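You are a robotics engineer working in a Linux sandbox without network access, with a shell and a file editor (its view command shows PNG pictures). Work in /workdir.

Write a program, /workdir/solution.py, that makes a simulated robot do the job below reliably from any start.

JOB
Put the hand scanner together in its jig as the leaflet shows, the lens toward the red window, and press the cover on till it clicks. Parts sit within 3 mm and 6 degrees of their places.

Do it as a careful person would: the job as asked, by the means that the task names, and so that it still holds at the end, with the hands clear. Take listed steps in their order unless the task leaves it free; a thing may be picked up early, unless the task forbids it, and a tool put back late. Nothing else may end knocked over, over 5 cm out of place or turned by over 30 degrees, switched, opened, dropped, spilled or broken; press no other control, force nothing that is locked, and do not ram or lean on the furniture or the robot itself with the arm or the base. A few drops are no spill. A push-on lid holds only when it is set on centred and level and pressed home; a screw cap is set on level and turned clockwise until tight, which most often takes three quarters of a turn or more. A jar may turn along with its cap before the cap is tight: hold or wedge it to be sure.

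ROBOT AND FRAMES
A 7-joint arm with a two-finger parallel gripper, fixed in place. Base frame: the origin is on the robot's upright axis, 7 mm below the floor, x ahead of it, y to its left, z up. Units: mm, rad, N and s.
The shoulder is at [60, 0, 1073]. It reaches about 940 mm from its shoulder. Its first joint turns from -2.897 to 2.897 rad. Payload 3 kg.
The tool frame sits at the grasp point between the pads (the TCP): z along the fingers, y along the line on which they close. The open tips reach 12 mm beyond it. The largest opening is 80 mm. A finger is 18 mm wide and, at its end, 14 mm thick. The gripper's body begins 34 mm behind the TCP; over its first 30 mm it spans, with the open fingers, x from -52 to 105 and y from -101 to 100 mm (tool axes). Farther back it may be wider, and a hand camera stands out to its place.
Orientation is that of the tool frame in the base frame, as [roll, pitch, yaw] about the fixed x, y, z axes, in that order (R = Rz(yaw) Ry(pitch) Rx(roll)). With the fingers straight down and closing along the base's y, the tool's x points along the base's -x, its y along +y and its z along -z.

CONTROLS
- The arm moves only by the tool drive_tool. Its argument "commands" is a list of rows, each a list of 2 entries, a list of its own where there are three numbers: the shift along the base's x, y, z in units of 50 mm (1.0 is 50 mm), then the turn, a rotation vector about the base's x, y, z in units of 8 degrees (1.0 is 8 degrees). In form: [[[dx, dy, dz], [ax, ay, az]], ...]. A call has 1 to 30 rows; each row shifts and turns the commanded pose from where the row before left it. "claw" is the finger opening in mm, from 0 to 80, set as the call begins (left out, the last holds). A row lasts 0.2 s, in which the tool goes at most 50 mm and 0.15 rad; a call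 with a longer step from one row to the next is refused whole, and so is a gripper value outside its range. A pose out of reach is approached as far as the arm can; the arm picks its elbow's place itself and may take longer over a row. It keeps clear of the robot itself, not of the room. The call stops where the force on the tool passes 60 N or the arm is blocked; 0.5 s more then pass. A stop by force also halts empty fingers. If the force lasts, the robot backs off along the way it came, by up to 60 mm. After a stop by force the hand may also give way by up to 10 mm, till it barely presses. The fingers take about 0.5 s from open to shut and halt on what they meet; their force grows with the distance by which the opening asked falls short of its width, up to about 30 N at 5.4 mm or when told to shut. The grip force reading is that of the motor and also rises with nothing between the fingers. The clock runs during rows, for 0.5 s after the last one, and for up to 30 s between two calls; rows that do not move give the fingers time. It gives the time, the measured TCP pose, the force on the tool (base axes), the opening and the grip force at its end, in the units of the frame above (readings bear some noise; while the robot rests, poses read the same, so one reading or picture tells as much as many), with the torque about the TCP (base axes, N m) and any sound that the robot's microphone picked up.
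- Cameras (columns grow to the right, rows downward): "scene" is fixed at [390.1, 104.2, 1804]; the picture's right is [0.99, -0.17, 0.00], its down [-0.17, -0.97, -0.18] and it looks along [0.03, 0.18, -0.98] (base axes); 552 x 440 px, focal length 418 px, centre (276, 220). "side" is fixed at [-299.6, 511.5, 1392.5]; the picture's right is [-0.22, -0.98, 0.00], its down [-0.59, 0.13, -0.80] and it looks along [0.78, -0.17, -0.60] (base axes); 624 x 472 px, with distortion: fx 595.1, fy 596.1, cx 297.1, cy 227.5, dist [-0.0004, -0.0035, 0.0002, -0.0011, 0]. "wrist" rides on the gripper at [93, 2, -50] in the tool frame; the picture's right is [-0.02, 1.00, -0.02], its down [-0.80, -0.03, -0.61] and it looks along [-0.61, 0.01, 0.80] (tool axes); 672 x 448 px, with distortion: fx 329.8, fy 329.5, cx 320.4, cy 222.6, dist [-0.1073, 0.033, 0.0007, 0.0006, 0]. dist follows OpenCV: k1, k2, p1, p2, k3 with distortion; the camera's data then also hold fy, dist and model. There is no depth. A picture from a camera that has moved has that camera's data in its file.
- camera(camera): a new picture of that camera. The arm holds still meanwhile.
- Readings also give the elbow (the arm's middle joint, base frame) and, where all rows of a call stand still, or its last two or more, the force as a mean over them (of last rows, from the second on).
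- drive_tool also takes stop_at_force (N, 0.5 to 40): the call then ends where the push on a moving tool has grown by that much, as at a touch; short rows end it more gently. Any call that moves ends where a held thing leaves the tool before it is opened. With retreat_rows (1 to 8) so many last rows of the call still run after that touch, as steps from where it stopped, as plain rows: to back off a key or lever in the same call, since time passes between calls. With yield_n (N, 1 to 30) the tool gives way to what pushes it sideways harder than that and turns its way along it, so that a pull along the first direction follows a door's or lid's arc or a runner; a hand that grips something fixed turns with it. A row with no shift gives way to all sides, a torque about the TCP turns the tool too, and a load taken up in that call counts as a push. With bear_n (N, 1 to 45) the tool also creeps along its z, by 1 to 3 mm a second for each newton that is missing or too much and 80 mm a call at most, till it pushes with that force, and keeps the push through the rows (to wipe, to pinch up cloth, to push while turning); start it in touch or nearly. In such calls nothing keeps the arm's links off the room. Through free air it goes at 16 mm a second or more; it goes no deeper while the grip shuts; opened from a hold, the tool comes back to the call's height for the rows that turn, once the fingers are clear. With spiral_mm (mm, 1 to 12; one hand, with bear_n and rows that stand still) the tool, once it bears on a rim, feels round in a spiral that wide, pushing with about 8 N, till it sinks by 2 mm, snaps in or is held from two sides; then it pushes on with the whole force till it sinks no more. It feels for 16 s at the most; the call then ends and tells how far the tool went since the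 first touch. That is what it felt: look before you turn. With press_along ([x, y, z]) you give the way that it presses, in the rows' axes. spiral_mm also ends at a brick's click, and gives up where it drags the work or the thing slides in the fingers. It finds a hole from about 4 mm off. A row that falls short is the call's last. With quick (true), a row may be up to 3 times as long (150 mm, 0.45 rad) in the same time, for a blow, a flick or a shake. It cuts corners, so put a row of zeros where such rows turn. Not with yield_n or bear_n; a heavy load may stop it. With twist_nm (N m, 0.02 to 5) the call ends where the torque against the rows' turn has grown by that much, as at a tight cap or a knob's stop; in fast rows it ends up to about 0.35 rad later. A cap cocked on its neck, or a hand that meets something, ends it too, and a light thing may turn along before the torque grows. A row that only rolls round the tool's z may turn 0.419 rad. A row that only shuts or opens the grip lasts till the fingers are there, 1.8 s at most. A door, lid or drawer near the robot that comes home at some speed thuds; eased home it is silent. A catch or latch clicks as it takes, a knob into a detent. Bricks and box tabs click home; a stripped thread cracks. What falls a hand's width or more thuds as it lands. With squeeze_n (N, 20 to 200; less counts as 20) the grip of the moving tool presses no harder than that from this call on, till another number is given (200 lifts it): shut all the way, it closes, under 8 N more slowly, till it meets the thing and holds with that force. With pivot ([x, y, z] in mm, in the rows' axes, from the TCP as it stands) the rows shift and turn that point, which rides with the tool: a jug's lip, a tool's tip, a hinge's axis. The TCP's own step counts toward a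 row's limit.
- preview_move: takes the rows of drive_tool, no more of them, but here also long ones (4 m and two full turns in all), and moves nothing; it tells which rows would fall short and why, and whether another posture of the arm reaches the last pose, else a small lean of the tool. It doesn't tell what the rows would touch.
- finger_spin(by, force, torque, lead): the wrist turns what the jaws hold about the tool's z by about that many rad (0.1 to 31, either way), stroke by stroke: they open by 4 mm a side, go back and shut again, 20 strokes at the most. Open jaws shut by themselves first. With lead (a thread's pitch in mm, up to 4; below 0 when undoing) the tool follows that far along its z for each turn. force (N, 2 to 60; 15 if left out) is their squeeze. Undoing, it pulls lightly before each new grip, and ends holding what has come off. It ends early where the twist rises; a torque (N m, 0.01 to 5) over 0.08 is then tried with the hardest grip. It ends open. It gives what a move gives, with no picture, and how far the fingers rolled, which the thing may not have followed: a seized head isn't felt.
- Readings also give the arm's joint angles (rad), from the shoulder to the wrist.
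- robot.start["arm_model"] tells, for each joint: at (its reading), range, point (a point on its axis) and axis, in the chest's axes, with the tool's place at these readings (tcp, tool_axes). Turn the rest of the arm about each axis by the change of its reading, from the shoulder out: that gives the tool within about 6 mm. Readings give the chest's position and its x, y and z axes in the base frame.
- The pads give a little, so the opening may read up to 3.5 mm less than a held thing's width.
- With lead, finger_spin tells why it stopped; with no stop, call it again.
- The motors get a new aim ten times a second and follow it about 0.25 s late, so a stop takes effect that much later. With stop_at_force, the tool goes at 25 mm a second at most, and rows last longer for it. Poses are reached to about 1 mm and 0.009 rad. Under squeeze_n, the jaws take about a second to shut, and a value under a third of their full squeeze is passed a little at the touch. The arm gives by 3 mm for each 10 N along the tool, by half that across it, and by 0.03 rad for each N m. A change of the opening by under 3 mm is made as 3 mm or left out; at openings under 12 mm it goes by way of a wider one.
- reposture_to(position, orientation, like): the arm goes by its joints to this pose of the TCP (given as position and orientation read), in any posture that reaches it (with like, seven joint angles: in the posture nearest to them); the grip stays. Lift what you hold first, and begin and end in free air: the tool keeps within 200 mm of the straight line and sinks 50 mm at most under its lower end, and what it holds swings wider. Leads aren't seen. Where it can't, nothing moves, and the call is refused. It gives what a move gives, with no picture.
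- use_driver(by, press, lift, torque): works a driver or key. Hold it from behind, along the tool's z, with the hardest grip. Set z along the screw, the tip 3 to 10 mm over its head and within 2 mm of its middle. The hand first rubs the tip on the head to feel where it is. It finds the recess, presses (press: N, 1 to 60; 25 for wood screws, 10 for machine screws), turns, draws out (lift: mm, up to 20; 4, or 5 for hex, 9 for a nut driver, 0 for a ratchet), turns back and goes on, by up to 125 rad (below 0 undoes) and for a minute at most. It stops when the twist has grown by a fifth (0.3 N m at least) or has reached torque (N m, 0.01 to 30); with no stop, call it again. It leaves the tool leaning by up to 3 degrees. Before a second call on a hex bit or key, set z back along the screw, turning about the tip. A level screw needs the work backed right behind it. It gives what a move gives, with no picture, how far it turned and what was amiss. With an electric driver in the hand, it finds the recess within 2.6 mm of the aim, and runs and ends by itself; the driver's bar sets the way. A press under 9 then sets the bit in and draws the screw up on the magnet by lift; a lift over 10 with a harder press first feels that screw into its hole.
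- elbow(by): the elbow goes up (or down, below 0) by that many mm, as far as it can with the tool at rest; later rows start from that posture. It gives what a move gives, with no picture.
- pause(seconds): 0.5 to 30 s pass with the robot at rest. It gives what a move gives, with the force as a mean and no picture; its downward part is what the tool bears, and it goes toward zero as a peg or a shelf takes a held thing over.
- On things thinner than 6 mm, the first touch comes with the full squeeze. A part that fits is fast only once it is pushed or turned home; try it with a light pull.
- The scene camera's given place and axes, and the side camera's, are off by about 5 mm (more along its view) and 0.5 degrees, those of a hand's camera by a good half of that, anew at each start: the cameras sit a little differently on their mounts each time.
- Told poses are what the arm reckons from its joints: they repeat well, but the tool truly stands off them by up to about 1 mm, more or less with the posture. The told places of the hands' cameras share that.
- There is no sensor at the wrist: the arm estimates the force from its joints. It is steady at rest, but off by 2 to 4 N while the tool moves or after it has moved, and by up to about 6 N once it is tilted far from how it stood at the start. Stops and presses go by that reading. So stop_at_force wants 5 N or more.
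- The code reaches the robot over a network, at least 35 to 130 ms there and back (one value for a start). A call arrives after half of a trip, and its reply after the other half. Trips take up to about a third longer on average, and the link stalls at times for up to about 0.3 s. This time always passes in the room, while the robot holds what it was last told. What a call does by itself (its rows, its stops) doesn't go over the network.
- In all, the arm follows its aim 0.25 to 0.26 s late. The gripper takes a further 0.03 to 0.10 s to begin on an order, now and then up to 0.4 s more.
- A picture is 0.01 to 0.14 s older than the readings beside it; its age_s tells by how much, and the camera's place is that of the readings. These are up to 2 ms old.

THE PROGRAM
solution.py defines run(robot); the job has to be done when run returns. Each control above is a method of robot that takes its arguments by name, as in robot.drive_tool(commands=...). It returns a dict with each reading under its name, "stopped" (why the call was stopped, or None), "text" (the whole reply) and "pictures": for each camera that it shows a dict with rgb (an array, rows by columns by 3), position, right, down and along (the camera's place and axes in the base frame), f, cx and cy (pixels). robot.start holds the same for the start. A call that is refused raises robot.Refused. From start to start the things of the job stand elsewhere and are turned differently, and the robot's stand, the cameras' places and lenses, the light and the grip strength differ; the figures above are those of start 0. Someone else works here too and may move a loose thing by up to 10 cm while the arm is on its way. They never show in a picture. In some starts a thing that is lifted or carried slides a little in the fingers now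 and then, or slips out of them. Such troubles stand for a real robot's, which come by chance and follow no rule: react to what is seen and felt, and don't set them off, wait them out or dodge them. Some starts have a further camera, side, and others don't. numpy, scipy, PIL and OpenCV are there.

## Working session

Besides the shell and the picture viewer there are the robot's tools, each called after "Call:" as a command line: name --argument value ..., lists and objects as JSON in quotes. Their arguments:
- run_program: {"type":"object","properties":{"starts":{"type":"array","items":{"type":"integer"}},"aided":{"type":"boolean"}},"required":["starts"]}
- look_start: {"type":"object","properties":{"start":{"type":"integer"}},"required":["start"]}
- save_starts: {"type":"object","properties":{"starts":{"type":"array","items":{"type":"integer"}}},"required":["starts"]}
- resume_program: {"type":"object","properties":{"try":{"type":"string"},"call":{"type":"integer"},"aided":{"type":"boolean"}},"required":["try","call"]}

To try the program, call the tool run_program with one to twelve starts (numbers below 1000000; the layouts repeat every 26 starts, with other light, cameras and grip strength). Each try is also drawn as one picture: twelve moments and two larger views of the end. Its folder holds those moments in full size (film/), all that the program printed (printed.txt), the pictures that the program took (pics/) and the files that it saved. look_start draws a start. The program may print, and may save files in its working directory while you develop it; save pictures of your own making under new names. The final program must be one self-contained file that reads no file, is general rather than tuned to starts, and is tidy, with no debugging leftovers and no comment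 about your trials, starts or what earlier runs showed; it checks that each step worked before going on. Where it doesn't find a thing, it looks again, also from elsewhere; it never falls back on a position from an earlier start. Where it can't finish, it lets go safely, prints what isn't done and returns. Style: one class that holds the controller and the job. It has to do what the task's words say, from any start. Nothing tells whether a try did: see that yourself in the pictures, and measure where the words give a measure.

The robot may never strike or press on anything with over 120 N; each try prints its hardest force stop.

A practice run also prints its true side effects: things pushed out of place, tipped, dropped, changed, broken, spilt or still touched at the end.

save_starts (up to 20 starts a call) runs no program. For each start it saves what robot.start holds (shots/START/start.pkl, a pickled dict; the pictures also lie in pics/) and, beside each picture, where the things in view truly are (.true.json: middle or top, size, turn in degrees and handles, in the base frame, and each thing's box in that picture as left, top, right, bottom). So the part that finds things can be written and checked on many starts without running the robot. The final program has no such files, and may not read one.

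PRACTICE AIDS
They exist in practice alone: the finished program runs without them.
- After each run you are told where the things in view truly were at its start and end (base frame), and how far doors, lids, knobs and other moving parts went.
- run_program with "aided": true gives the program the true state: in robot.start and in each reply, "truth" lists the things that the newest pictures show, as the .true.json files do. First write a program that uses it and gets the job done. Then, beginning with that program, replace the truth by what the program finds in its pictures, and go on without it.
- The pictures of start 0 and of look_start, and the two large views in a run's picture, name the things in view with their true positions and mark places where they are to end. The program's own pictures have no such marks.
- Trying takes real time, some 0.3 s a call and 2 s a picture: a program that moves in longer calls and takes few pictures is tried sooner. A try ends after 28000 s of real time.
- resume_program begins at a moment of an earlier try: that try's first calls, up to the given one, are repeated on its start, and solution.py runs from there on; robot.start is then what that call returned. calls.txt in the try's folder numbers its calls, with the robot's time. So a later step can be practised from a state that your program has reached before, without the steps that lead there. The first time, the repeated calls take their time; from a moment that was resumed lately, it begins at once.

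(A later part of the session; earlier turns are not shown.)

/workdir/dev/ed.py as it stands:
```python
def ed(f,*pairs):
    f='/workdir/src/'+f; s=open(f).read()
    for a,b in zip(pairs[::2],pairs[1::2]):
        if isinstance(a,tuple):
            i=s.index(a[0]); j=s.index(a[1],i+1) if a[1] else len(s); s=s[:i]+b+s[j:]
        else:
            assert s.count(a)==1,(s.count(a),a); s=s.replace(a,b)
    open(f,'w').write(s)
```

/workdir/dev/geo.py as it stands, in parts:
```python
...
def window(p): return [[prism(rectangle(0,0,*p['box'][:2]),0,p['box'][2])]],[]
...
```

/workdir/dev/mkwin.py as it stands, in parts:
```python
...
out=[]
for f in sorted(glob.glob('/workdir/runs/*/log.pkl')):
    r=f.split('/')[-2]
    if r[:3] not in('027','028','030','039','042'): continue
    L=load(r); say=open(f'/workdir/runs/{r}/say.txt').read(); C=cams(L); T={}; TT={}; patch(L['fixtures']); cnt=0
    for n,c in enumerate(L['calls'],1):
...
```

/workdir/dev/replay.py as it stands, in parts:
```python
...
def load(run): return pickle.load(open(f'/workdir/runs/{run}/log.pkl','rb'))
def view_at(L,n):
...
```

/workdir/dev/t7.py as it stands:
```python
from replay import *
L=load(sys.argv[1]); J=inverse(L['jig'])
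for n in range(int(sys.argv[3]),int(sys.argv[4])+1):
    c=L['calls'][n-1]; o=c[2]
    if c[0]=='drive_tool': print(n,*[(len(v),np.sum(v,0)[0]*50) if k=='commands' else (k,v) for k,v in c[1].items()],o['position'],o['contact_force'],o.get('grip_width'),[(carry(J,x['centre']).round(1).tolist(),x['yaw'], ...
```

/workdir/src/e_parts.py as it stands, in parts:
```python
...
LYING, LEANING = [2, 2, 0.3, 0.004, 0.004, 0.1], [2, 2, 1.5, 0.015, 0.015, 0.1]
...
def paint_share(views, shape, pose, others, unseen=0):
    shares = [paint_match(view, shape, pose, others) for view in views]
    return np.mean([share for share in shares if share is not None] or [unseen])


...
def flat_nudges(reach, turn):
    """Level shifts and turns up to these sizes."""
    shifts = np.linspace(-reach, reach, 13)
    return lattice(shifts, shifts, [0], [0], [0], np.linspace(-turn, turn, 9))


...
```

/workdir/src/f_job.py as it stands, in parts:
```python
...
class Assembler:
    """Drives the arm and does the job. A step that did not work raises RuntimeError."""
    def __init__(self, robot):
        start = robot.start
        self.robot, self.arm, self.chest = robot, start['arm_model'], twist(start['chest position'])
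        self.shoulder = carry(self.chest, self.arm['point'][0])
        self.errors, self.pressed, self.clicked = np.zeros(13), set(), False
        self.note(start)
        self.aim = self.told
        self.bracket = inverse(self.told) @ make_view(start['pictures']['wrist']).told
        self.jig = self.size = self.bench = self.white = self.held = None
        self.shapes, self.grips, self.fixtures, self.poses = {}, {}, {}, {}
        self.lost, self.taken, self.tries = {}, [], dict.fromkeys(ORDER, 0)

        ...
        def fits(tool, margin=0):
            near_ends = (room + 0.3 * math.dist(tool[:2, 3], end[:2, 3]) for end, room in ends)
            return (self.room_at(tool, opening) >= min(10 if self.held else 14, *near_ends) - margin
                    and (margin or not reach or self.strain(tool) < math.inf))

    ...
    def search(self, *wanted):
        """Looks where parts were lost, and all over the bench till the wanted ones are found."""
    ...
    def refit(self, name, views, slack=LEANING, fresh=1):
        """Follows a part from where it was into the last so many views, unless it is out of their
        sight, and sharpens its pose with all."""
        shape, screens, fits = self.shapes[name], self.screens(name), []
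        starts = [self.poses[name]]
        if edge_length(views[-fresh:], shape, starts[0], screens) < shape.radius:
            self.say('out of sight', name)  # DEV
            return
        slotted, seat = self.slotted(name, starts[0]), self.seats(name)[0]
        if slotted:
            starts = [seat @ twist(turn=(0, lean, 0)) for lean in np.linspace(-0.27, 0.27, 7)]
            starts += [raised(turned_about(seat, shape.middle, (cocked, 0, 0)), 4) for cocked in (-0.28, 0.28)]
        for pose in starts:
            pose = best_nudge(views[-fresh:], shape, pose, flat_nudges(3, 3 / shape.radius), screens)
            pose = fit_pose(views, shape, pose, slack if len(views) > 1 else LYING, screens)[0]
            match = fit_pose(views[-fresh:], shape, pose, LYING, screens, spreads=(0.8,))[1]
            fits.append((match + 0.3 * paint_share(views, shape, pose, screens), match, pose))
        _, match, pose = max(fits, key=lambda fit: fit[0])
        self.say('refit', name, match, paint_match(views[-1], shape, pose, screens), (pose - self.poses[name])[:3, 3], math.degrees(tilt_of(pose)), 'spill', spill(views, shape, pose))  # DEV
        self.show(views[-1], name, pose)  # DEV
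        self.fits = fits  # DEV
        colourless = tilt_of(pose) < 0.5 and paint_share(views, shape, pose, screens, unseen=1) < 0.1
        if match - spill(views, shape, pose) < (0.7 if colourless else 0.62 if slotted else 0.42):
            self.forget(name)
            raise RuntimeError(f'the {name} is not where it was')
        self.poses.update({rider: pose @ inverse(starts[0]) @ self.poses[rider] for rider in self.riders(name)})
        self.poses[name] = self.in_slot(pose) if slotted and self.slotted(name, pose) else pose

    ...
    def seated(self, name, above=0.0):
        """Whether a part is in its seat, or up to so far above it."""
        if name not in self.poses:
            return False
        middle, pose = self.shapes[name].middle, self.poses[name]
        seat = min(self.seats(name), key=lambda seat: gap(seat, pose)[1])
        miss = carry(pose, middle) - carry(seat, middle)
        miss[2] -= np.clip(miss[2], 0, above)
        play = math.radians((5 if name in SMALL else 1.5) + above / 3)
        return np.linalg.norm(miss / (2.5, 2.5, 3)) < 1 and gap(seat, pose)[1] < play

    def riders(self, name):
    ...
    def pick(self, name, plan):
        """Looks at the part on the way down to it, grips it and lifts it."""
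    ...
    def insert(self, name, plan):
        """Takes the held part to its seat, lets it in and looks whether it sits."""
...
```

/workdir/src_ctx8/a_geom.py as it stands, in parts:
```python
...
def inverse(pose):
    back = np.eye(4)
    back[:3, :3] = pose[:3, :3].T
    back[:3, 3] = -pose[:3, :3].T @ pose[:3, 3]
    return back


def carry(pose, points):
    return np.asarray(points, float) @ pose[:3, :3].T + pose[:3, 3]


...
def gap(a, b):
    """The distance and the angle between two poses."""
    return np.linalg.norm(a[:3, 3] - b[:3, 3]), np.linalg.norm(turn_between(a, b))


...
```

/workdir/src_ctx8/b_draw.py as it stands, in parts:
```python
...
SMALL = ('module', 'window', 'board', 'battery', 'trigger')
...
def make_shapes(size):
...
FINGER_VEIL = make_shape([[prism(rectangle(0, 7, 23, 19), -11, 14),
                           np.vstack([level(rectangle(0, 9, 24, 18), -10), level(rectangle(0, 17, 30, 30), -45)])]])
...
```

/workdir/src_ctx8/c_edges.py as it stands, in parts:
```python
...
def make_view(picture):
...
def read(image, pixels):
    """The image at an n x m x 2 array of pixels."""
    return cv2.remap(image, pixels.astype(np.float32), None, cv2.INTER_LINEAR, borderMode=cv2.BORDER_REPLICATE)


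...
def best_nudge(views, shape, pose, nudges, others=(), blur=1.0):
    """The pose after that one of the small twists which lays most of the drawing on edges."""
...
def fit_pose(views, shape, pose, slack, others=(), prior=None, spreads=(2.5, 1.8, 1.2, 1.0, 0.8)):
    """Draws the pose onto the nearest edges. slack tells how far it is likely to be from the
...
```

Call:
run_program --starts '[74,81,86,90,91,92,93,95]' --aided true

```text
start 74: the program ran to its end; ended at 567 s after 352 calls; force stops 0; side effects: none; picture: runs/043_start74/film.png
truly, at the start (base frame, mm): lower scanner shell middle [351.0, 544.0, 750.0], turned -25.0 degrees; silver scan module middle [781.0, 286.0, 753.0], turned -58.0 degrees; blue battery pack middle [388.0, 731.0, 754.0], turned -2.0 degrees; red scanner window middle [694.0, 227.0, 759.0], turned 52.0 degrees; green circuit board middle [862.0, 300.0, 743.0], turned 25.0 degrees; teal scanner trigger middle [238.0, 682.0, 747.0], turned 84.0 degrees; scanner cover middle [614.0, 338.0, 747.0], turned -164.0 degrees; scanner leaflet middle [620.0, 583.0, 881.0], turned -40.0 degrees
truly, at the end (base frame, mm): lower scanner shell middle [502.0, 443.0, 759.0], turned -40.0 degrees; silver scan module middle [566.0, 472.0, 765.0], turned -40.0 degrees; blue battery pack middle [445.0, 433.0, 766.0], turned 126.0 degrees; red scanner window middle [590.0, 452.0, 766.0], turned -40.0 degrees; green circuit board middle [527.0, 503.0, 773.0], turned -39.0 degrees; teal scanner trigger middle [503.0, 454.0, 767.0], turned -52.0 degrees; scanner cover middle [502.0, 443.0, 781.0], turned -40.0 degrees; scanner leaflet middle [620.0, 583.0, 881.0], turned -40.0 degrees
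truly, parts that move: brown order box inner wall turns from 90 (shut) to 0 (open) degrees: -0 at the start, -0 to -0 on the way, -0 at the end; brown order box wall top turns from 90 (shut) to 0 (open) degrees: -0 at the start, -0 to -0 on the way, -0 at the end; brown order box front wall turns from 90 (shut) to 0 (open) degrees: -0 at the start, -0 to -0 on the way, -0 at the end; brown order box left front ear turns from 90 (shut) to 0 (open) degrees: -0 at the start, -0 to -0 on the way, -0 at the end; light switch rocker turns from -7 (shut) to 7 (open) degrees: 7 at the start, 7 to 7 on the way, 7 at the end
Done: the scanner is together.

start 81: the program ran to its end; ended at 856 s after 416 calls; force stops 0; side effects: none; picture: runs/043_start81/film.png
truly, at the start (base frame, mm): lower scanner shell middle [654.0, 342.0, 755.0], turned 100.0 degrees; silver scan module middle [769.0, 206.0, 758.0], turned 46.0 degrees; blue battery pack middle [438.0, 768.0, 758.0], turned -63.0 degrees; red scanner window middle [661.0, 211.0, 763.0], turned 50.0 degrees; green circuit board middle [762.0, 140.0, 748.0], turned 148.0 degrees; teal scanner trigger middle [266.0, 676.0, 752.0], turned 131.0 degrees; scanner cover middle [348.0, 575.0, 752.0], turned -109.0 degrees; button tin middle [654.0, -108.0, 750.0], turned 9.0 degrees; shoelace pack middle [816.0, -10.0, 749.0], turned 41.0 degrees; brown order box inner wall middle [817.0, -87.0, 741.0], turned to -0.0 degrees (shut 90.0, open 0.0); brown order box right front ear middle [771.0, -215.0, 741.0], turned to -0.0 degrees (shut 90.0, open 0.0); brown order box wall top middle [838.0, -108.0, 741.0], turned to -0.0 degrees (shut 90.0, open 0.0); brown order box front wall middle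 [859.0, -129.0, 741.0], turned to -0.0 degrees (shut 90.0, open 0.0)
truly, at the end (base frame, mm): lower scanner shell middle [654.0, 322.0, 755.0], turned -46.0 degrees; silver scan module middle [716.0, 343.0, 761.0], turned -46.0 degrees; blue battery pack middle [600.0, 319.0, 761.0], turned 120.0 degrees; red scanner window middle [735.0, 323.0, 762.0], turned 134.0 degrees; green circuit board middle [683.0, 376.0, 768.0], turned -46.0 degrees; teal scanner trigger middle [266.0, 676.0, 752.0], turned 131.0 degrees; scanner cover middle [348.0, 575.0, 752.0], turned -109.0 degrees; light switch rocker middle [861.0, 456.0, 1193.0], turned to 7.0 degrees (shut -7.0, open 7.0); shoelace pack middle [816.0, -10.0, 749.0], turned 41.0 degrees; scanner leaflet middle [654.0, 582.0, 892.0], turned -47.0 degrees; brown order box left front ear middle [948.0, -45.0, 741.0], turned to -0.0 degrees (shut 90.0, open 0.0); brown order box inner wall middle [817.0, -87.0, 741.0], turned to -0.0 degrees (shut 90.0, open 0.0); brown order box wall top middle [838.0, -108.0, 741.0], turned to -0.0 degrees (shut 90.0, open 0.0)
truly, parts that move: brown order box inner wall turns from 90 (shut) to 0 (open) degrees: -0 at the start, -0 to -0 on the way, -0 at the end; brown order box right front ear turns from 90 (shut) to 0 (open) degrees: -0 at the start, -0 to -0 on the way, -0 at the end; brown order box wall top turns from 90 (shut) to 0 (open) degrees: -0 at the start, -0 to -0 on the way, -0 at the end; brown order box front wall turns from 90 (shut) to 0 (open) degrees: -0 at the start, -0 to -0 on the way, -0 at the end; brown order box left front ear turns from 90 (shut) to 0 (open) degrees: -0 at the start, -0 to -0 on the way, -0 at the end; light switch rocker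 turns from -7 (shut) to 7 (open) degrees: 7 at the start, 7 to 7 on the way, 7 at the end; brown order box left side turns from 90 (shut) to 0 (open) degrees: 0 at the start, 0 to 0 on the way, 0 at the end
Trouble: the shell is not where it was.
Trouble: the shell is nowhere to be seen.
Trouble: the shell is nowhere to be seen.
Trouble: the shell is nowhere to be seen.
Not done: shell, battery, trigger, cover not home.

start 86: the program ran to its end; ended at 614 s after 338 calls; force stops 0; side effects: none; picture: runs/043_start86/film.png
truly, at the start (base frame, mm): lower scanner shell middle [376.0, 536.0, 760.0], turned -27.0 degrees; silver scan module middle [382.0, 790.0, 762.0], turned -25.0 degrees; blue battery pack middle [249.0, 665.0, 763.0], turned -30.0 degrees; red scanner window middle [639.0, 181.0, 767.0], turned 30.0 degrees; green circuit board middle [772.0, 155.0, 753.0], turned 32.0 degrees; teal scanner trigger middle [792.0, 265.0, 757.0], turned 134.0 degrees; scanner cover middle [566.0, 313.0, 757.0], turned -40.0 degrees
truly, at the end (base frame, mm): lower scanner shell middle [484.0, 445.0, 767.0], turned -48.0 degrees; silver scan module middle [544.0, 463.0, 773.0], turned -48.0 degrees; blue battery pack middle [433.0, 444.0, 773.0], turned -62.0 degrees; red scanner window middle [561.0, 444.0, 774.0], turned 132.0 degrees; green circuit board middle [513.0, 495.0, 779.0], turned -48.0 degrees; teal scanner trigger middle [485.0, 455.0, 775.0], turned -62.0 degrees; scanner cover middle [484.0, 445.0, 787.0], turned -48.0 degrees; scanner leaflet middle [614.0, 574.0, 897.0], turned -49.0 degrees
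truly, parts that move: brown order box inner wall turns from 90 (shut) to 0 (open) degrees: -0 at the start, -0 to -0 on the way, -0 at the end; brown order box wall top turns from 90 (shut) to 0 (open) degrees: -0 at the start, -0 to -0 on the way, -0 at the end; brown order box front wall turns from 90 (shut) to 0 (open) degrees: -0 at the start, -0 to -0 on the way, -0 at the end; brown order box left front ear turns from 90 (shut) to 0 (open) degrees: -0 at the start, -0 to -0 on the way, -0 at the end; brown order box right front ear turns from 90 (shut) to 0 (open) degrees: -0 at the start, -0 to -0 on the way, -0 at the end; brown order box left side turns from 90 (shut) to 0 (open) degrees: 0 at the start, 0 to 0 on the way, 0 at the end
Done: the scanner is together.

start 90: the program ran to its end; ended at 591 s after 350 calls; force stops 0; side effects: none; picture: runs/043_start90/film.png
truly, at the start (base frame, mm): lower scanner shell middle [311.0, 560.0, 756.0], turned -29.0 degrees; silver scan module middle [203.0, 735.0, 758.0], turned 0.0 degrees; blue battery pack middle [289.0, 808.0, 759.0], turned 140.0 degrees; red scanner window middle [581.0, 200.0, 763.0], turned 53.0 degrees; green circuit board middle [763.0, 205.0, 749.0], turned -85.0 degrees; teal scanner trigger middle [580.0, 118.0, 753.0], turned 156.0 degrees; scanner cover middle [528.0, 325.0, 752.0], turned -53.0 degrees; scanner leaflet middle [581.0, 558.0, 893.0], turned -48.0 degrees; shoelace pack middle [657.0, -41.0, 750.0], turned -22.0 degrees; light switch rocker middle [781.0, 433.0, 1194.0], turned to 7.0 degrees (shut -7.0, open 7.0)
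truly, at the end (base frame, mm): lower scanner shell middle [433.0, 456.0, 763.0], turned -48.0 degrees; silver scan module middle [495.0, 474.0, 769.0], turned -48.0 degrees; blue battery pack middle [381.0, 455.0, 770.0], turned -62.0 degrees; red scanner window middle [513.0, 453.0, 770.0], turned -48.0 degrees; green circuit board middle [464.0, 506.0, 776.0], turned -48.0 degrees; teal scanner trigger middle [435.0, 465.0, 771.0], turned -62.0 degrees; scanner cover middle [433.0, 456.0, 784.0], turned -48.0 degrees; scanner leaflet middle [581.0, 558.0, 893.0], turned -48.0 degrees
truly, parts that move: light switch rocker turns from -7 (shut) to 7 (open) degrees: 7 at the start, 7 to 7 on the way, 7 at the end; brown order box inner wall turns from 90 (shut) to 0 (open) degrees: -0 at the start, -0 to -0 on the way, -0 at the end; brown order box wall top turns from 90 (shut) to 0 (open) degrees: -0 at the start, -0 to -0 on the way, -0 at the end; brown order box front wall turns from 90 (shut) to 0 (open) degrees: -0 at the start, -0 to -0 on the way, -0 at the end; brown order box left front ear turns from 90 (shut) to 0 (open) degrees: -0 at the start, -0 to -0 on the way, -0 at the end; brown order box right front ear turns from 90 (shut) to 0 (open) degrees: -0 at the start, -0 to -0 on the way, -0 at the end; brown order box left side turns from 90 (shut) to 0 (open) degrees: 0 at the start, 0 to 0 on the way, 0 at the end
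Trouble: the module is not where it was.
Trouble: the module slipped out of the fingers.
Done: the scanner is together.

start 91: the program ran to its end; ended at 665 s after 387 calls; force stops 0; side effects: none; picture: runs/043_start91/film.png
truly, at the start (base frame, mm): lower scanner shell middle [237.0, 621.0, 751.0], turned -24.0 degrees; silver scan module middle [656.0, 480.0, 753.0], turned 40.0 degrees; blue battery pack middle [116.0, 728.0, 754.0], turned -95.0 degrees; red scanner window middle [623.0, 382.0, 758.0], turned 47.0 degrees; green circuit board middle [788.0, 450.0, 744.0], turned -54.0 degrees; teal scanner trigger middle [152.0, 827.0, 748.0], turned 6.0 degrees; scanner cover middle [514.0, 451.0, 748.0], turned -52.0 degrees; scanner leaflet middle [476.0, 718.0, 883.0], turned -28.0 degrees
truly, at the end (base frame, mm): lower scanner shell middle [387.0, 565.0, 759.0], turned -30.0 degrees; silver scan module middle [440.0, 601.0, 764.0], turned -30.0 degrees; blue battery pack middle [338.0, 547.0, 765.0], turned -43.0 degrees; red scanner window middle [463.0, 587.0, 765.0], turned 150.0 degrees; green circuit board middle [400.0, 623.0, 771.0], turned -30.0 degrees; teal scanner trigger middle [385.0, 574.0, 766.0], turned -43.0 degrees; scanner cover middle [387.0, 565.0, 779.0], turned -30.0 degrees; scanner leaflet middle [476.0, 718.0, 883.0], turned -28.0 degrees; light switch rocker middle [725.0, 650.0, 1189.0], turned to 7.0 degrees (shut -7.0, open 7.0)
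truly, parts that move: brown order box inner wall turns from 90 (shut) to 0 (open) degrees: -0 at the start, -0 to -0 on the way, -0 at the end; brown order box wall top turns from 90 (shut) to 0 (open) degrees: -0 at the start, -0 to -0 on the way, -0 at the end; brown order box front wall turns from 90 (shut) to 0 (open) degrees: -0 at the start, -0 to -0 on the way, -0 at the end; brown order box right front ear turns from 90 (shut) to 0 (open) degrees: -0 at the start, -0 to -0 on the way, -0 at the end; brown order box left front ear turns from 90 (shut) to 0 (open) degrees: -0 at the start, -0 to -0 on the way, -0 at the end; light switch rocker turns from -7 (shut) to 7 (open) degrees: 7 at the start, 7 to 7 on the way, 7 at the end; brown order box left side turns from 90 (shut) to 0 (open) degrees: 0 at the start, 0 to 0 on the way, 0 at the end
Trouble: the hand met something on its way to the window.
Done: the scanner is together.

start 92: the program ran to its end; ended at 526 s after 305 calls; force stops 0; side effects: none; picture: runs/043_start92/film.png
truly, at the start (base frame, mm): lower scanner shell middle [342.0, 498.0, 751.0], turned 20.0 degrees; silver scan module middle [230.0, 649.0, 754.0], turned 20.0 degrees; blue battery pack middle [749.0, 193.0, 754.0], turned -92.0 degrees; red scanner window middle [561.0, 90.0, 759.0], turned 33.0 degrees; green circuit board middle [775.0, 89.0, 744.0], turned -75.0 degrees; teal scanner trigger middle [441.0, 679.0, 749.0], turned 79.0 degrees; scanner cover middle [538.0, 202.0, 748.0], turned -46.0 degrees; button tin middle [516.0, -175.0, 747.0], turned -71.0 degrees; shoelace pack middle [631.0, -67.0, 758.0], turned -7.0 degrees; brown order box inner wall middle [631.0, -231.0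, 738.0], turned to -0.0 degrees (shut 90.0, open 0.0); brown order box wall top middle [646.0, -256.0, 738.0], turned to -0.0 degrees (shut 90.0, open 0.0); brown order box right front ear middle [557.0, -347.0, 738.0], turned to -0.0 degrees (shut 90.0, open 0.0); brown order box front wall middle [662.0, -282.0, 738.0], turned to -0.0 degrees (shut 90.0, open 0.0); brown order box left front ear middle [767.0, -219.0, 738.0], turned to -0.0 degrees (shut 90.0, open 0.0); brown order box right side middle [611.0, -434.0, 738.0], turned to 0.0 degrees (shut 90.0, open 0.0); brown order box middle [716.0, -370.0, 738.0], turned -149.0 degrees
truly, at the end (base frame, mm): lower scanner shell middle [455.0, 376.0, 759.0], turned -59.0 degrees; silver scan module middle [517.0, 382.0, 764.0], turned -59.0 degrees; blue battery pack middle [405.0, 384.0, 765.0], turned -73.0 degrees; red scanner window middle [531.0, 359.0, 765.0], turned -59.0 degrees; green circuit board middle [494.0, 418.0, 771.0], turned -58.0 degrees; teal scanner trigger middle [458.0, 385.0, 766.0], turned -74.0 degrees; scanner cover middle [455.0, 376.0, 779.0], turned -59.0 degrees; scanner leaflet middle [613.0, 451.0, 886.0], turned -59.0 degrees
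truly, parts that move: brown order box inner wall turns from 90 (shut) to 0 (open) degrees: -0 at the start, -0 to -0 on the way, -0 at the end; brown order box wall top turns from 90 (shut) to 0 (open) degrees: -0 at the start, -0 to -0 on the way, -0 at the end; brown order box right front ear turns from 90 (shut) to 0 (open) degrees: -0 at the start, -0 to -0 on the way, -0 at the end; brown order box front wall turns from 90 (shut) to 0 (open) degrees: -0 at the start, -0 to -0 on the way, -0 at the end; brown order box left front ear turns from 90 (shut) to 0 (open) degrees: -0 at the start, -0 to -0 on the way, -0 at the end; brown order box right side turns from 90 (shut) to 0 (open) degrees: 0 at the start, 0 to 0 on the way, 0 at the end; light switch rocker turns from -7 (shut) to 7 (open) degrees: 7 at the start, 7 to 7 on the way, 7 at the end; brown order box left side turns from 90 (shut) to 0 (open) degrees: 0 at the start, 0 to 0 on the way, 0 at the end
Done: the scanner is together.

start 93: the program ran to its end; ended at 508 s after 315 calls; force stops 0; side effects: none; picture: runs/043_start93/film.png
truly, at the start (base frame, mm): lower scanner shell middle [350.0, 451.0, 747.0], turned -64.0 degrees; silver scan module middle [242.0, 538.0, 749.0], turned -107.0 degrees; blue battery pack middle [298.0, 633.0, 750.0], turned -96.0 degrees; red scanner window middle [636.0, 72.0, 754.0], turned 56.0 degrees; green circuit board middle [772.0, 168.0, 740.0], turned 83.0 degrees; teal scanner trigger middle [682.0, 160.0, 744.0], turned 21.0 degrees; scanner cover middle [576.0, 243.0, 744.0], turned 164.0 degrees; button tin middle [632.0, -169.0, 743.0], turned -46.0 degrees; shoelace pack middle [743.0, -59.0, 743.0], turned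 90.0 degrees; brown order box inner wall middle [755.0, -219.0, 734.0], turned to -0.0 degrees (shut 90.0, open 0.0)
truly, at the end (base frame, mm): lower scanner shell middle [484.0, 351.0, 754.0], turned -49.0 degrees; silver scan module middle [543.0, 367.0, 760.0], turned -49.0 degrees; blue battery pack middle [433.0, 351.0, 760.0], turned 117.0 degrees; red scanner window middle [560.0, 348.0, 761.0], turned -50.0 degrees; green circuit board middle [514.0, 400.0, 766.0], turned -49.0 degrees; teal scanner trigger middle [485.0, 361.0, 761.0], turned -63.0 degrees; scanner cover middle [484.0, 351.0, 774.0], turned -49.0 degrees; scanner leaflet middle [649.0, 446.0, 870.0], turned -51.0 degrees
truly, parts that move: brown order box inner wall turns from 90 (shut) to 0 (open) degrees: -0 at the start, -0 to -0 on the way, -0 at the end; brown order box wall top turns from 90 (shut) to 0 (open) degrees: -0 at the start, -0 to -0 on the way, -0 at the end; brown order box front wall turns from 90 (shut) to 0 (open) degrees: -0 at the start, -0 to -0 on the way, -0 at the end; brown order box left front ear turns from 90 (shut) to 0 (open) degrees: -0 at the start, -0 to -0 on the way, -0 at the end; brown order box right front ear turns from 90 (shut) to 0 (open) degrees: -0 at the start, -0 to -0 on the way, -0 at the end
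Done: the scanner is together.

start 95: the program ran to its end; ended at 718 s after 419 calls; force stops 0; side effects: none; picture: runs/043_start95/film.png
truly, at the start (base frame, mm): lower scanner shell middle [713.0, 301.0, 756.0], turned 132.0 degrees; silver scan module middle [435.0, 720.0, 758.0], turned 88.0 degrees; blue battery pack middle [390.0, 681.0, 759.0], turned 62.0 degrees; red scanner window middle [761.0, 147.0, 763.0], turned 59.0 degrees; green circuit board middle [820.0, 163.0, 749.0], turned 140.0 degrees; teal scanner trigger middle [660.0, 416.0, 761.0], turned 116.0 degrees; scanner cover middle [464.0, 543.0, 753.0], turned -136.0 degrees; scanner leaflet middle [699.0, 579.0, 881.0], turned -50.0 degrees; steel roller middle [93.0, 674.0, 767.0], turned -139.0 degrees; blue brake roller middle [143.0, 718.0, 767.0], turned -139.0 degrees
truly, at the end (base frame, mm): lower scanner shell middle [615.0, 411.0, 763.0], turned -49.0 degrees; silver scan module middle [674.0, 428.0, 769.0], turned -49.0 degrees; blue battery pack middle [565.0, 410.0, 769.0], turned 117.0 degrees; red scanner window middle [691.0, 407.0, 770.0], turned 131.0 degrees; green circuit board middle [645.0, 460.0, 775.0], turned -50.0 degrees; teal scanner trigger middle [617.0, 420.0, 770.0], turned -62.0 degrees; scanner cover middle [615.0, 411.0, 783.0], turned -49.0 degrees; scanner leaflet middle [699.0, 579.0, 881.0], turned -50.0 degrees; light switch rocker middle [962.0, 383.0, 1194.0], turned to 7.0 degrees (shut -7.0, open 7.0)
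truly, parts that move: brown order box inner wall turns from 90 (shut) to 0 (open) degrees: -0 at the start, -0 to -0 on the way, -0 at the end; brown order box wall top turns from 90 (shut) to 0 (open) degrees: -0 at the start, -0 to -0 on the way, -0 at the end; brown order box front wall turns from 90 (shut) to 0 (open) degrees: -0 at the start, -0 to -0 on the way, -0 at the end; brown order box left front ear turns from 90 (shut) to 0 (open) degrees: -0 at the start, -0 to -0 on the way, -0 at the end; light switch rocker turns from -7 (shut) to 7 (open) degrees: 7 at the start, 7 to 7 on the way, 7 at the end; brown order box right front ear turns from 90 (shut) to 0 (open) degrees: -0 at the start, -0 to -0 on the way, -0 at the end
Trouble: the arm did not get where it was sent (stopped in row 20: the force on the tool changed by as much as was asked; the commanded pose now lies on the row's line, as far along as the tool got).
Done: the scanner is together.
```

```bash
cd /workdir; grep -n "PLAN\|aside\|sits\|TROUBLE\|pressed\|refit shell\|found shell\|pushed" runs/043_start81/say.txt | cut -c1-150 | sed -n 1,60p
```

```text
2:33 found shell 0.77 [true [-0.2 -1.5 -1.1] -0.2 0] 0.13
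20:38 PLAN shell 0.59 42.69 60.69 0 [-23.6 5.8 17.5] 0.00 76.20
21:41 refit shell 0.75 0.96 [-0.2 0.3 -0.3] 0.04 spill 0.00
22:44 refit shell 0.76 0.98 [-0.1 0.0 -0.1] 0.15 spill 0.00
25:47 refit shell 0.71 0.98 [0.0 -0.1 0.1] 0.18 spill 0.00
32:63 pushed [0.1 -0.2 1.2] [-0.2 -0.5 1.1]
34:72 refit shell 0.72 0.97 [-0.1 -0.2 0.4] 0.04 spill 0.00
35:72 sits shell [[0.0 -0.0 0.6]] 0.11 True [true [1.0 -1.0 -0.7] -0.3 0]
36:72 PLAN module 1.80 38.60 56.60 0 [2.6 -2.8 33.6] 0.00 89.90
47:88 refit shell 0.70 0.95 [-0.4 -0.1 -0.0] 0.17 spill 0.00
49:93 refit shell 0.64 0.98 [0.1 -0.0 0.0] 0.18 spill 0.00
54:104 sits module [[0.3 -0.1 -0.0]] 0.61 True [true [1.1 -1.4 -1.2] 0.3 0]
55:104 PLAN window 5.65 2.78 20.78 9.17 [0.0 0.0 41.8] 0.00 89.92
65:123 refit shell 0.67 0.92 [-0.0 -0.2 -0.1] 0.15 spill 0.00
67:126 refit shell 0.59 0.96 [-0.0 0.2 0.1] 0.13 spill 0.00
72:138 sits window [[-0.0 0.4 -0.1]] 0.27 True [true [1.0 -0.6 -1.4] 179.5 0]
73:138 PLAN board 11.28 13.55 31.55 0 [-0.0 -5.9 19.6] 20.00 -90.05
81:155 refit shell 0.69 0.85 [0.0 -0.2 -0.1] 0.12 spill 0.00
83:158 refit shell 0.64 0.76 [-0.1 0.1 0.0] 0.12 spill 0.00
88:170 sits board [[-0.2 0.5 -0.1]] 0.41 True [true [0.2 -0.8 -1.3] -0.1 0]
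89:170 PLAN battery 6.85 18.84 36.84 0 [0.0 17.1 40.1] 30.00 76.07
97:187 refit shell 0.81 None [0.5 0.3 0.0] 0.13 spill 0.00
99:192 refit shell 0.75 None [-0.1 -0.1 0.0] 0.13 spill 0.00
104:205 sits battery [[2.4 -0.5 1.2]] 0.46 False [true [0.6 -1.6 -0.6] -180.0 4]
105:205 PLAN battery 1.56 18.84 36.84 0 [0.0 4.6 36.7] 0.00 76.00
118:222 refit shell 0.20 None [-1.8 -0.8 -0.1] 0.12 spill 0.00
119:222 TROUBLE the shell is not where it was
126:239 found shell 0.38 [true [0.4 -0.8 -0.6] -0.4 0] 0.02
136:249 found shell 0.43 [true [0.3 -0.7 -0.6] -0.5 0] 0.07
142:255 found shell 0.39 [true [0.2 -0.8 -0.3] -0.6 0] 0.29
148:261 found shell 0.35 [true [-305.7 253.4 -2.3] -63.6 0] 2.51
151:267 found shell 0.30 [true [-304.8 251.9 -2.2] -62.6 0] 1.94
154:273 found shell 0.14 [true [-305.4 253.8 -0.0] -62.8 0] 2.14
159:279 found shell 0.45 [true [0.6 -0.6 -0.9] -0.6 0] 0.10
163:285 found shell 0.47 [true [0.1 -0.7 -0.7] -0.5 0] 0.10
166:291 found shell 0.42 [true [0.1 -0.9 -1.1] -0.5 0] 0.23
167:291 TROUBLE the shell is nowhere to be seen
175:301 found shell 0.41 [true [0.3 -0.8 -0.1] -0.4 0] 0.48
183:311 found shell 0.43 [true [0.3 -0.6 -0.3] -0.5 0] 0.32
189:317 found shell 0.41 [true [0.4 -0.7 -0.4] -0.6 0] 0.26
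195:323 found shell 0.34 [true [-305.5 253.4 -2.4] -63.5 0] 2.44
199:329 found shell 0.32 [true [-304.0 252.0 -2.7] -62.6 0] 2.03
201:335 found shell 0.18 [true [-305.3 254.5 0.7] -62.5 0] 2.27
206:341 found shell 0.45 [true [0.6 -0.8 -0.5] -0.5 0] 0.20
210:347 found shell 0.47 [true [0.3 -0.8 -0.8] -0.5 0] 0.09
213:353 found shell 0.42 [true [-0.1 -0.8 -0.8] -0.5 0] 0.36
214:353 TROUBLE the shell is nowhere to be seen
222:363 found shell 0.39 [true [0.7 -0.9 -0.7] -0.5 0] 0.32
230:373 found shell 0.42 [true [0.4 -0.8 -0.7] -0.5 0] 0.19
236:379 found shell 0.40 [true [0.1 -0.7 -0.3] -0.6 0] 0.35
242:385 found shell 0.35 [true [-305.3 253.6 -2.7] -63.4 0] 2.25
245:391 found shell 0.31 [true [-304.0 251.9 -2.7] -62.4 0] 1.29
247:397 found shell 0.17 [true [-305.0 254.6 0.4] -62.4 0] 1.85
252:403 found shell 0.45 [true [0.7 -0.5 -0.9] -0.6 0] 0.08
256:409 found shell 0.47 [true [0.2 -0.9 -0.9] -0.5 0] 0.09
258:415 found shell -0.10 [true [289.2 87.9 -1.2] -141.4 0] 179.56
259:415 TROUBLE the shell is nowhere to be seen
```

```bash
cd /workdir; sed -n 96,142p runs/043_start81/say.txt | cut -c1-130; sed -n '/^def spill/,/^def standing(/p;/^def find_part/,/^def paint_votes/p' src/e_parts.py; grep -h "sits battery" runs/0{27,28,30,39,42,43}_*/say.txt | python3 -c "
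import sys,re,numpy as np
A=np.array([[float(x) for x in re.search(r'\[\[(.*?)\]\] (\S+)',l).expand(r'\1 \2').split()] for l in sys.stdin]); print(len(A)); print(np.percentile(np.abs(A),[50,90,97,100],axis=0).round(1))"
```

```text
187 held battery 0.82 1 [0.3 0.0 -0.5] [-0.1 -0.6 -0.3]
187 refit shell 0.81 None [0.5 0.3 0.0] 0.13 spill 0.00
192 held battery 0.85 1 [-0.2 0.1 0.1] [-0.1 0.0 -0.1]
192 refit shell 0.75 None [-0.1 -0.1 0.0] 0.13 spill 0.00
195 aimed [-0.0 -0.6 14.0] [-0.2 -0.1 -0.0]
196 lowered [0.0 -0.2 1.3] True [-0.3 2.1 0.0]
197 held battery 0.86 1 [0.1 0.0 -0.0] [-0.1 0.2 -0.1]
205 refit battery 0.76 0.94 [1.0 -2.2 -0.5] 0.44 spill 0.00
205 sits battery [[2.4 -0.5 1.2]] 0.46 False [true [0.6 -1.6 -0.6] -180.0 4]
205 PLAN battery 1.56 18.84 36.84 0 [0.0 4.6 36.7] 0.00 76.00
208 refit battery 0.77 1.00 [-0.1 0.0 0.2] 0.45 spill 0.03
211 refit battery 0.83 0.99 [-1.7 0.6 0.9] 2.59 spill 0.07
211 still cover [0.9] 0.82
211 still shell [0.8 0.8] 0.73
211 still module [0.8 0.9] 0.77
211 still window [0.7 0.8] 0.86
211 still board [0.7 0.6] 0.81
211 still battery [1.0 1.0] 0.86
214 refit battery 0.87 0.96 [0.1 1.1 -0.4] 4.07 spill 0.07
215 grip 18.40 18.84 61.00 [-0.2 1.1 -0.8]
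217 held battery 0.80 1 [-0.1 -0.6 -0.1] [-0.5 -0.8 0.1]
222 held battery 0.80 1 [-0.0 0.0 0.0] [-0.0 -0.0 0.0]
222 refit shell 0.20 None [-1.8 -0.8 -0.1] 0.12 spill 0.00
222 TROUBLE the shell is not where it was
239 still cover [0.9 0.8] 0.83
239 still trigger [0.8] 0.69
239 still module [0.0 0.0 0.0] 0.19
239 still window [0.2 0.1 0.2] 0.15
239 still board [0.0 0.0 0.0] 0.09
239 askew shell 0.38
239 found shell 0.38 [true [0.4 -0.8 -0.6] -0.4 0] 0.02
239 askew battery 0.64
239 found battery 0.71 [true [0.7 -1.0 -0.7] -179.8 0] 0.52
249 still cover [0.9 0.8 0.8 0.9] 0.84
249 still trigger [0.8] 0.69
249 still module [0.0 0.0 0.0 0.0 0.0 0.0] 0.13
249 still window [0.2 0.1 0.2 0.1 0.0 0.3] 0.18
249 still board [0.0 0.0 0.0 0.0 0.0 0.0] 0.06
249 still battery [0.6 0.8 0.9 0.8 0.7] 0.66
249 askew shell 0.43
249 found shell 0.43 [true [0.3 -0.7 -0.6] -0.5 0] 0.07
255 still cover [0.8] 0.81
255 still module [0.0 0.0] 0.18
255 still window [0.2 0.3] 0.19
255 still board [0.0 0.0] 0.10
255 still battery [0.5 0.9] 0.61
255 found shell 0.39 [true [0.2 -0.8 -0.3] -0.6 0] 0.29
def spill(views, shape, pose):
    """How far a part's colour goes on beyond its outline, as it does on a larger thing."""
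    shares = []
    for view in views if shape.name in ('module', 'board', 'battery', 'trigger') else ():
        beyond = ndimage.distance_transform_edt(~silhouette(view, shape.blocks, pose))
        if beyond.min() == 0:
            shares.append(paint_of(view, shape.name, False)[(beyond > 4) & (beyond < 9)].mean())
    return 1.5 * np.mean(shares or [0])


def standing(shape, rest, x, y, z, yaw):
def find_part(views, shape, seat, floor, others, by_colour=True):
    """The poses in which a part may sit in its seat or lie on the floor, each after its match."""
    pose, match = fit_pose(views, shape, best_nudge(views, shape, seat, flat_nudges(2, 0.03), others), LEANING, others)
    yield match + min(0, paint_share(views, shape, pose, others) - 0.5), pose
    for view, pale in itertools.product(views, range(1 + (by_colour and shape.name in COLOURS))):
        mask = paint_of(view, shape.name, pale) if by_colour else standing_out(view, others)
        guesses = guess_poses(view, shape, shape.painted if by_colour else shape.blocks, mask & view.open, floor)
        fits = []
        for overlap, pose in guesses[:16 if shape.name in SMALL else 3]:
            nudges = flat_nudges((3 if by_colour else 6) + shape.radius / 25, 5 / shape.radius + 0.02)
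            pose, match = fit_pose([view], shape, best_nudge([view], shape, pose, nudges, others), LYING, others)
            fits.append((match + 0.3 * overlap, overlap, pose))
        for _, overlap, pose in sorted(fits, key=lambda fit: -fit[0])[:2]:
            pose = fit_pose(views, shape, pose, LEANING, others)[0]
            pose, match = right_way_round(views, shape, pose, floor(pose[:3, 3]), others)
            yield match + 0.3 * (overlap - 0.75), pose


def paint_votes(views, name, points, others):
123
[[0.4 0.3 1.1 0.8]
 [1.  0.7 1.9 1.5]
 [1.4 1.1 2.1 1.7]
 [2.4 1.5 2.3 3.4]]
```

```bash
cd /workdir; export OMP_NUM_THREADS=1 OPENBLAS_NUM_THREADS=1; python3 - <<'E'
import sys; sys.path.insert(0,'dev')
from ed import ed
ed('f_job.py',
"""        play = math.radians((5 if name in SMALL else 1.5) + above / 3)
        return np.linalg.norm(miss / (2.5, 2.5, 3)) < 1 and gap(seat, pose)[1] < play
""","""        play, turn = (2.5 + above / 4, 5) if name in SMALL else (2.5, 1.5)
        return np.linalg.norm(miss / (play, play, 3)) < 1 and gap(seat, pose)[1] < math.radians(turn + above / 3)
""")
E
for s in 91 95; do grep -B9 -A3 TROUBLE runs/043_start$s/say.txt | cut -c1-140; echo; done
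```

```text
137 refit window 0.85 0.91 [-1.9 -2.2 5.2] 15.45 spill 0.00
137 sits window [[0.3 -3.1 4.8]] 15.61 False [true [0.1 -0.2 0.2] -179.8 15]
137 PLAN window 13.33 2.70 20.70 8.85 [-0.0 -15.6 41.3] 20.00 90.03
140 refit window 0.88 0.88 [0.0 0.1 -0.0] 15.52 spill 0.00
143 refit window 0.84 0.91 [1.0 0.0 -0.6] 15.76 spill 0.00
146 refit window 0.81 0.76 [-0.4 0.1 0.1] 15.77 spill 0.00
146 still shell [1.0 0.9] 0.71
146 still module [0.8 0.8] 0.84
146 still window [0.8 0.8] 0.80
148 TROUBLE the hand met something on its way to the window
149 PLAN window 17.75 2.70 20.70 6.85 [-0.0 -15.9 42.3] 20.00 90.03
152 refit window 0.89 0.90 [0.2 -0.0 0.0] 15.77 spill 0.00
155 refit window 0.88 0.94 [-0.3 -0.3 0.5] 15.83 spill 0.00

330 refit battery 0.88 0.94 [0.3 0.5 -0.5] 0.22 spill 0.01
330 refit trigger 0.81 0.95 [-0.1 0.0 0.1] 3.40 spill 0.00
330 PLAN cover 1.88 39.84 57.84 0 [-26.8 -14.0 15.9] 0.00 -103.81
333 refit cover 0.80 0.92 [0.3 -0.1 0.7] 0.07 spill 0.00
336 refit cover 0.78 0.92 [-0.2 -0.0 -0.1] 0.45 spill 0.00
336 still cover [0.9 0.9] 0.79
339 refit cover 0.69 0.90 [-0.3 0.1 -0.3] 0.21 spill 0.00
340 grip 39.00 39.84 65.60 [0.1 -0.1 -0.4]
342 held cover 0.82 1 [0.1 2.3 0.5] [-0.4 -0.1 -0.7]
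344 TROUBLE the arm did not get where it was sent (stopped in row 20: the force on the tool changed by as much as was asked; the commanded p
362 still shell [0.7 0.8] 0.72
362 still module [0.8 0.8] 0.78
362 still window [0.7] 0.76
```

```bash
cd /workdir/dev; export OMP_NUM_THREADS=1 OPENBLAS_NUM_THREADS=1; awk '/PLAN window/{f=1} /sits window/{if(f) exit} f' ../runs/043_start91/say.txt | grep -v still | cut -c1-130; python3 t7.py 043_start91 window 112 131 2>&1 | cut -c1-200; python3 t7.py 043_start91 shell 130 130; echo; python3 t7.py 043_start95 cover 340 348 | cut -c1-220
```

```text
100 PLAN window 5.89 2.70 20.70 8.85 [0.0 0.0 41.6] 0.00 89.96
103 refit window 0.93 0.89 [-0.2 -0.4 0.1] 0.71 spill 0.00
106 refit window 0.84 0.97 [-0.5 -0.5 -0.3] 0.99 spill 0.00
109 refit window 0.66 0.88 [0.2 0.2 -0.2] 1.03 spill 0.00
112 refit window 0.79 0.48 [2.3 -1.6 -0.0] 0.35 spill 0.00
113 grip 1.80 2.70 59.70 [-0.4 0.2 -0.3]
115 held window 0.76 1 [0.0 0.3 2.8] [0.5 0.0 0.5]
121 held window 0.83 1 [0.1 0.0 0.1] [-0.2 -0.0 0.1]
121 refit shell 0.66 0.95 [0.1 0.1 0.1] 0.24 spill 0.00
125 held window 0.85 1 [0.0 -0.0 0.3] [-0.2 -0.0 0.0]
125 refit shell 0.59 0.97 [0.0 -0.2 -0.0] 0.23 spill 0.00
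127 aimed [0.7 -0.2 3.4] [0.0 0.1 -0.1]
128 lowered [0.8 -0.2 -0.3] False [-0.1 1.0 0.2]
129 held window 0.87 1 [0.0 -0.0 0.2] [-0.1 -0.0 0.1]
137 refit window 0.85 0.91 [-1.9 -2.2 5.2] 15.45 spill 0.00
113 (3, array([0., 0., 0.])) ('claw', 0.0) [623.2, 382.6, 780.4] [-0.4, 0.2, -0.3] 1.8 [([294.0, -38.8, 22.2], 46.0, 1)] 
114 (7, array([ 0.,  0., 21.])) [623.2, 382.8, 801.2] [-0.7, -0.3, -0.7] 1.8 [([294.0, -38.8, 43.2], 46.0, 1)] 
117 (30, array([-159. ,  198.5,   36. ])) ('stop_at_force', 15) [465.0, 579.7, 836.9] [-0.1, 0.5, 0.1] 1.8 [([58.6, 52.5, 79.2], 148.0, 0)] 
118 (3, array([ -2.8,   3.5, -10.2])) ('stop_at_force', 15) [461.2, 583.3, 827.2] [-0.7, 1.1, 1.3] 1.8 [([53.1, 53.9, 69.2], 149.0, 0)] 
119 (2, array([0., 1., 0.])) [462.2, 584.6, 827.2] [-0.5, 1.4, 0.5] 1.8 [([53.5, 55.3, 69.2], 149.0, 0)] 
120 (2, array([-1.,  0.,  0.])) [460.9, 584.3, 827.4] [0.2, 1.3, 0.7] 1.8 [([52.6, 54.8, 69.2], 149.0, 0)] 
123 (4, array([ -0. ,   0.3, -17.8])) ('stop_at_force', 15) [460.0, 584.1, 809.3] [0.2, -0.3, -0.6] 1.8 [([52.2, 53.4, 51.2], 149.0, 1)] 
124 (2, array([1., 0., 0.])) [461.2, 584.5, 809.3] [-0.1, -0.5, -0.4] 1.8 [([52.6, 54.8, 51.2], 149.0, 1)] 
126 (3, array([-0.1, -0. , -5.8])) [461.1, 585.0, 803.4] [-0.4, -0.2, 0.1] 1.8 [([52.6, 54.8, 45.2], 149.0, 1)] 
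127 (2, array([ 0., -1.,  0.])) [461.2, 583.7, 803.3] [-0.5, 0.2, -0.1] 1.8 [([54.0, 54.4, 45.2], 149.0, 1)] 
128 (4, array([ 0. ,  0. , -3.4])) ('stop_at_force', 6) [461.3, 583.7, 799.6] [-0.1, 1.0, 0.2] 1.8 [([54.0, 54.4, 41.2], 149.0, 1)] 
130 (3, array([0., 0., 0.])) ('claw', 12.0) [461.3, 583.7, 799.8] [-0.2, 1.0, 0.2] 11.9 [([53.7, 58.9, 33.2], 150.0, 15)] 
131 (6, array([-0.1,  0.1, 15. ])) [460.9, 583.7, 814.0] [0.8, 1.1, -1.4] 11.9 [([53.7, 58.9, 33.2], 150.0, 15)] 
130 (3, array([0., 0., 0.])) ('claw', 12.0) [461.3, 583.7, 799.8] [-0.2, 1.0, 0.2] 11.9 [([-0.9, -0.5, 23.2], -30.0, 0)] 

340 (3, array([0., 0., 0.])) ('claw', 0.0) [471.2, 571.1, 758.1] [0.1, -0.1, -0.4] 39.0 [([-198.4, -28.2, 11.8], -135.0, 0)] 
341 (5, array([ 0.,  0., 12.])) [470.9, 571.1, 770.3] [-0.8, 0.1, -2.8] 39.0 [([-198.4, -28.2, 23.8], -135.0, 0)] 
344 (29, array([ 113.2, -150.1,   51.4])) ('stop_at_force', 15) [546.7, 462.8, 830.2] [-3.2, -1.1, -1.2] 38.9 [([-53.3, -15.6, 72.8], -73.0, 16)] stopped in row 20: the force on the tool
345 (5, array([ 0.,  0., 12.])) [547.1, 462.3, 841.3] [-1.0, 0.8, -3.8] 38.9 [([-52.6, -14.9, 83.8], -73.0, 16)] 
346 (1, array([0., 0., 0.])) [547.1, 462.3, 841.2] [-1.0, 0.9, -3.7] 38.9 [([-52.6, -14.9, 83.8], -73.0, 16)] 
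348 (13, array([-97.3, 122.4, -57.6])) ('stop_at_force', 15) [450.8, 585.9, 787.8] [-1.0, -0.6, 3.7] 38.9 [([-208.2, -9.0, 30.8], -79.0, 14)] 
```

```bash
cd /workdir/dev; export OMP_NUM_THREADS=1 OPENBLAS_NUM_THREADS=1; cat > t9.py <<'E'
import glob,re,numpy as np
from collections import Counter
N=Counter()
for f in sorted(glob.glob('/workdir/runs/*/say.txt')):
    r=f.split('/')[-2]
    if r[:3] not in('027','028','030','039','042','043'): continue
    say=[l for l in open(f).read().split('\n') if ' still ' not in l]
    for i,l in enumerate(say):
        if re.match(r'\d+ grip',l):
            m=re.match(r'(\d+) refit (\w+) (\S+) (\S+) \[(.*?)\]',say[i-1]); h=re.match(r'\d+ held (\w+) (\S+) \d+ \[(.*?)\]',say[i+1])
            if not m or not h: continue
            N[m[2]]+=1; d=np.linalg.norm(np.array(m[5].split(),float)); hz=float(h[3].split()[2])
            if d>1.6 or m[2]=='window' and abs(hz)>1.5: print(r[:3],r[9:],m[1],m[2],m[3],m[4],'jump',m[5],'held',h[3])
print(N)
E
python3 t9.py
```

```text
039 111 115 window 0.75 0.78 jump -0.1 -0.2 0.1 held 0.1 0.9 -10.0
039 76 149 window 0.69 0.44 jump -2.3 2.2 0.1 held -0.0 -0.0 -0.1
042 74 110 window 0.63 0.65 jump -1.9 1.4 0.3 held -0.0 -0.8 3.7
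042 87 217 window 0.60 0.46 jump 3.1 1.5 0.4 held 1.6 -0.1 -4.1
042 87 250 window 0.81 0.75 jump -0.0 0.1 -0.3 held 4.2 -0.7 -3.6
043 91 112 window 0.79 0.48 jump 2.3 -1.6 -0.0 held 0.0 0.3 2.8
Counter({'board': 87, 'battery': 80, 'module': 78, 'shell': 73, 'trigger': 73, 'window': 71, 'cover': 63})
```

```bash
cd /workdir/dev; export OMP_NUM_THREADS=1 OPENBLAS_NUM_THREADS=1; cat > mkpick.py <<'E'
# collects the refits on the way down to the window
from replay import *
import glob,re
out=[]
for f in sorted(glob.glob('/workdir/runs/*/log.pkl')):
    r=f.split('/')[-2]
    if r[:3] not in('027','028','030','039','042','043'): continue
    L=load(r); say=open(f'/workdir/runs/{r}/say.txt').read(); say=re.sub(r'\d+ (still|found|askew) .*\n','',say)
    for m in re.finditer(r'^(\d+) PLAN window.*\n'+r'(\d+) refit window.*\n'*4+r'\d+ grip',say,re.M):
        n=int(m[1]); poses={name:P for k,name,P,_ in L['shown'] if k<=n}
        views=[view_at(L,int(k)) for k in m.groups()[1:]]
        out.append(dict(run=r,n=n,truth=[v.truth.get('window') for v in views],poses=poses,views=[dict(pic=L['calls'][v.n-1][2]['pictures']['wrist'],pose=v.pose,tool=v.tool,screens=[p for _,p in v.screens]) for v in views],**{k:L[k] for k in('jig','size','white','bench')},fixtures={k:L['fixtures'][k][1] for k in('jig','tray') if k in L['fixtures']}))
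pickle.dump(out,open('pick.pkl','wb')); print(len(out))
E
cat > pev.py <<'E'
from replay import *
W=pickle.load(open('/workdir/dev/pick.pkl','rb')); os.chdir('/tmp')
res=[]
for o in W:
    a=Assembler.__new__(Assembler); a.say=lambda *x:None; a.show=lambda *x:None
    a.jig,a.size,a.white,a.bench=o['jig'],o['size'],o['white'],o['bench']; a.shapes=make_shapes(a.size); a.fixtures={k:(a.shapes[k],p) for k,p in o['fixtures'].items()}
    a.poses=dict(o['poses']); a.lost={}; a.held=None; views=[]; errs=[]
    for d,t in zip(o['views'],o['truth']):
        v=make_view(d['pic']); v.pose,v.tool=d['pose'],d['tool']; v.screens=[(FINGER_VEIL,p) for p in d['screens']]
        v.tones=cv2.cvtColor(np.float32(v.image/a.white),cv2.COLOR_RGB2HSV); v.open=np.ones(v.image.shape[:2],bool); views.append(v)
        try: a.refit('window',views)
        except RuntimeError: print(o['run'],'gone',len(views)); break
        if t: errs.append(a.shapes['window'].middle-carry(inverse(a.poses['window']),t['centre']))
    if len(errs)==4:
        res.append(errs)
        if np.abs(errs[-1][1])>1.7: print(o['run'],o['n'],np.array(errs)[:,1])
print(len(res),np.sqrt((np.array(res)**2).mean(0)).T.round(2).tolist())
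E
python3 mkpick.py; cd ..; ./build.sh; cd dev; python3 pev.py; cd ..; python3 - <<'E'
import sys; sys.path.insert(0,'dev')
from ed import ed
ed('f_job.py',
("        for pose in starts:\n","        _, match, pose = max(fits, key=lambda fit: fit[0])\n        self.say('refit'"),
"""        nudges = flat_nudges(3, 3 / shape.radius)
        for pose in starts + [best_nudge(views[-fresh:], shape, pose, nudges, screens) for pose in starts]:
            pose, overall = fit_pose(views, shape, pose, slack if len(views) > 1 else LYING, screens)
            match = fit_pose(views[-fresh:], shape, pose, LYING, screens, spreads=(0.8,))[1]
            fits.append((match + 0.6 * overall + 0.4 * paint_share(views, shape, pose, screens), match, pose))
""")
E
./build.sh; cd dev; python3 pev.py
```

```text
68
2077 solution.py
027_start45 125 [-0.2  0.3  3.3  4.3]
028_start63 76 [-0.   0.   0.   3.2]
042_start74 98 [1.  1.2 1.1 3.5]
042_start77 189 [1.6 1.6 1.6 1.9]
043_start91 100 [-0.   0.  -0.   2.8]
66 [[0.86, 0.55, 0.53, 0.57], [0.69, 0.68, 0.79, 1.1], [0.67, 0.57, 0.55, 0.55]]
2077 solution.py
027_start38 77 [ 0.9  0.8  0.8 -2. ]
027_start45 125 [-0.2  0.3  0.2  3.5]
66 [[0.85, 0.55, 0.53, 0.48], [0.69, 0.68, 0.68, 0.83], [0.67, 0.57, 0.55, 0.55]]
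```

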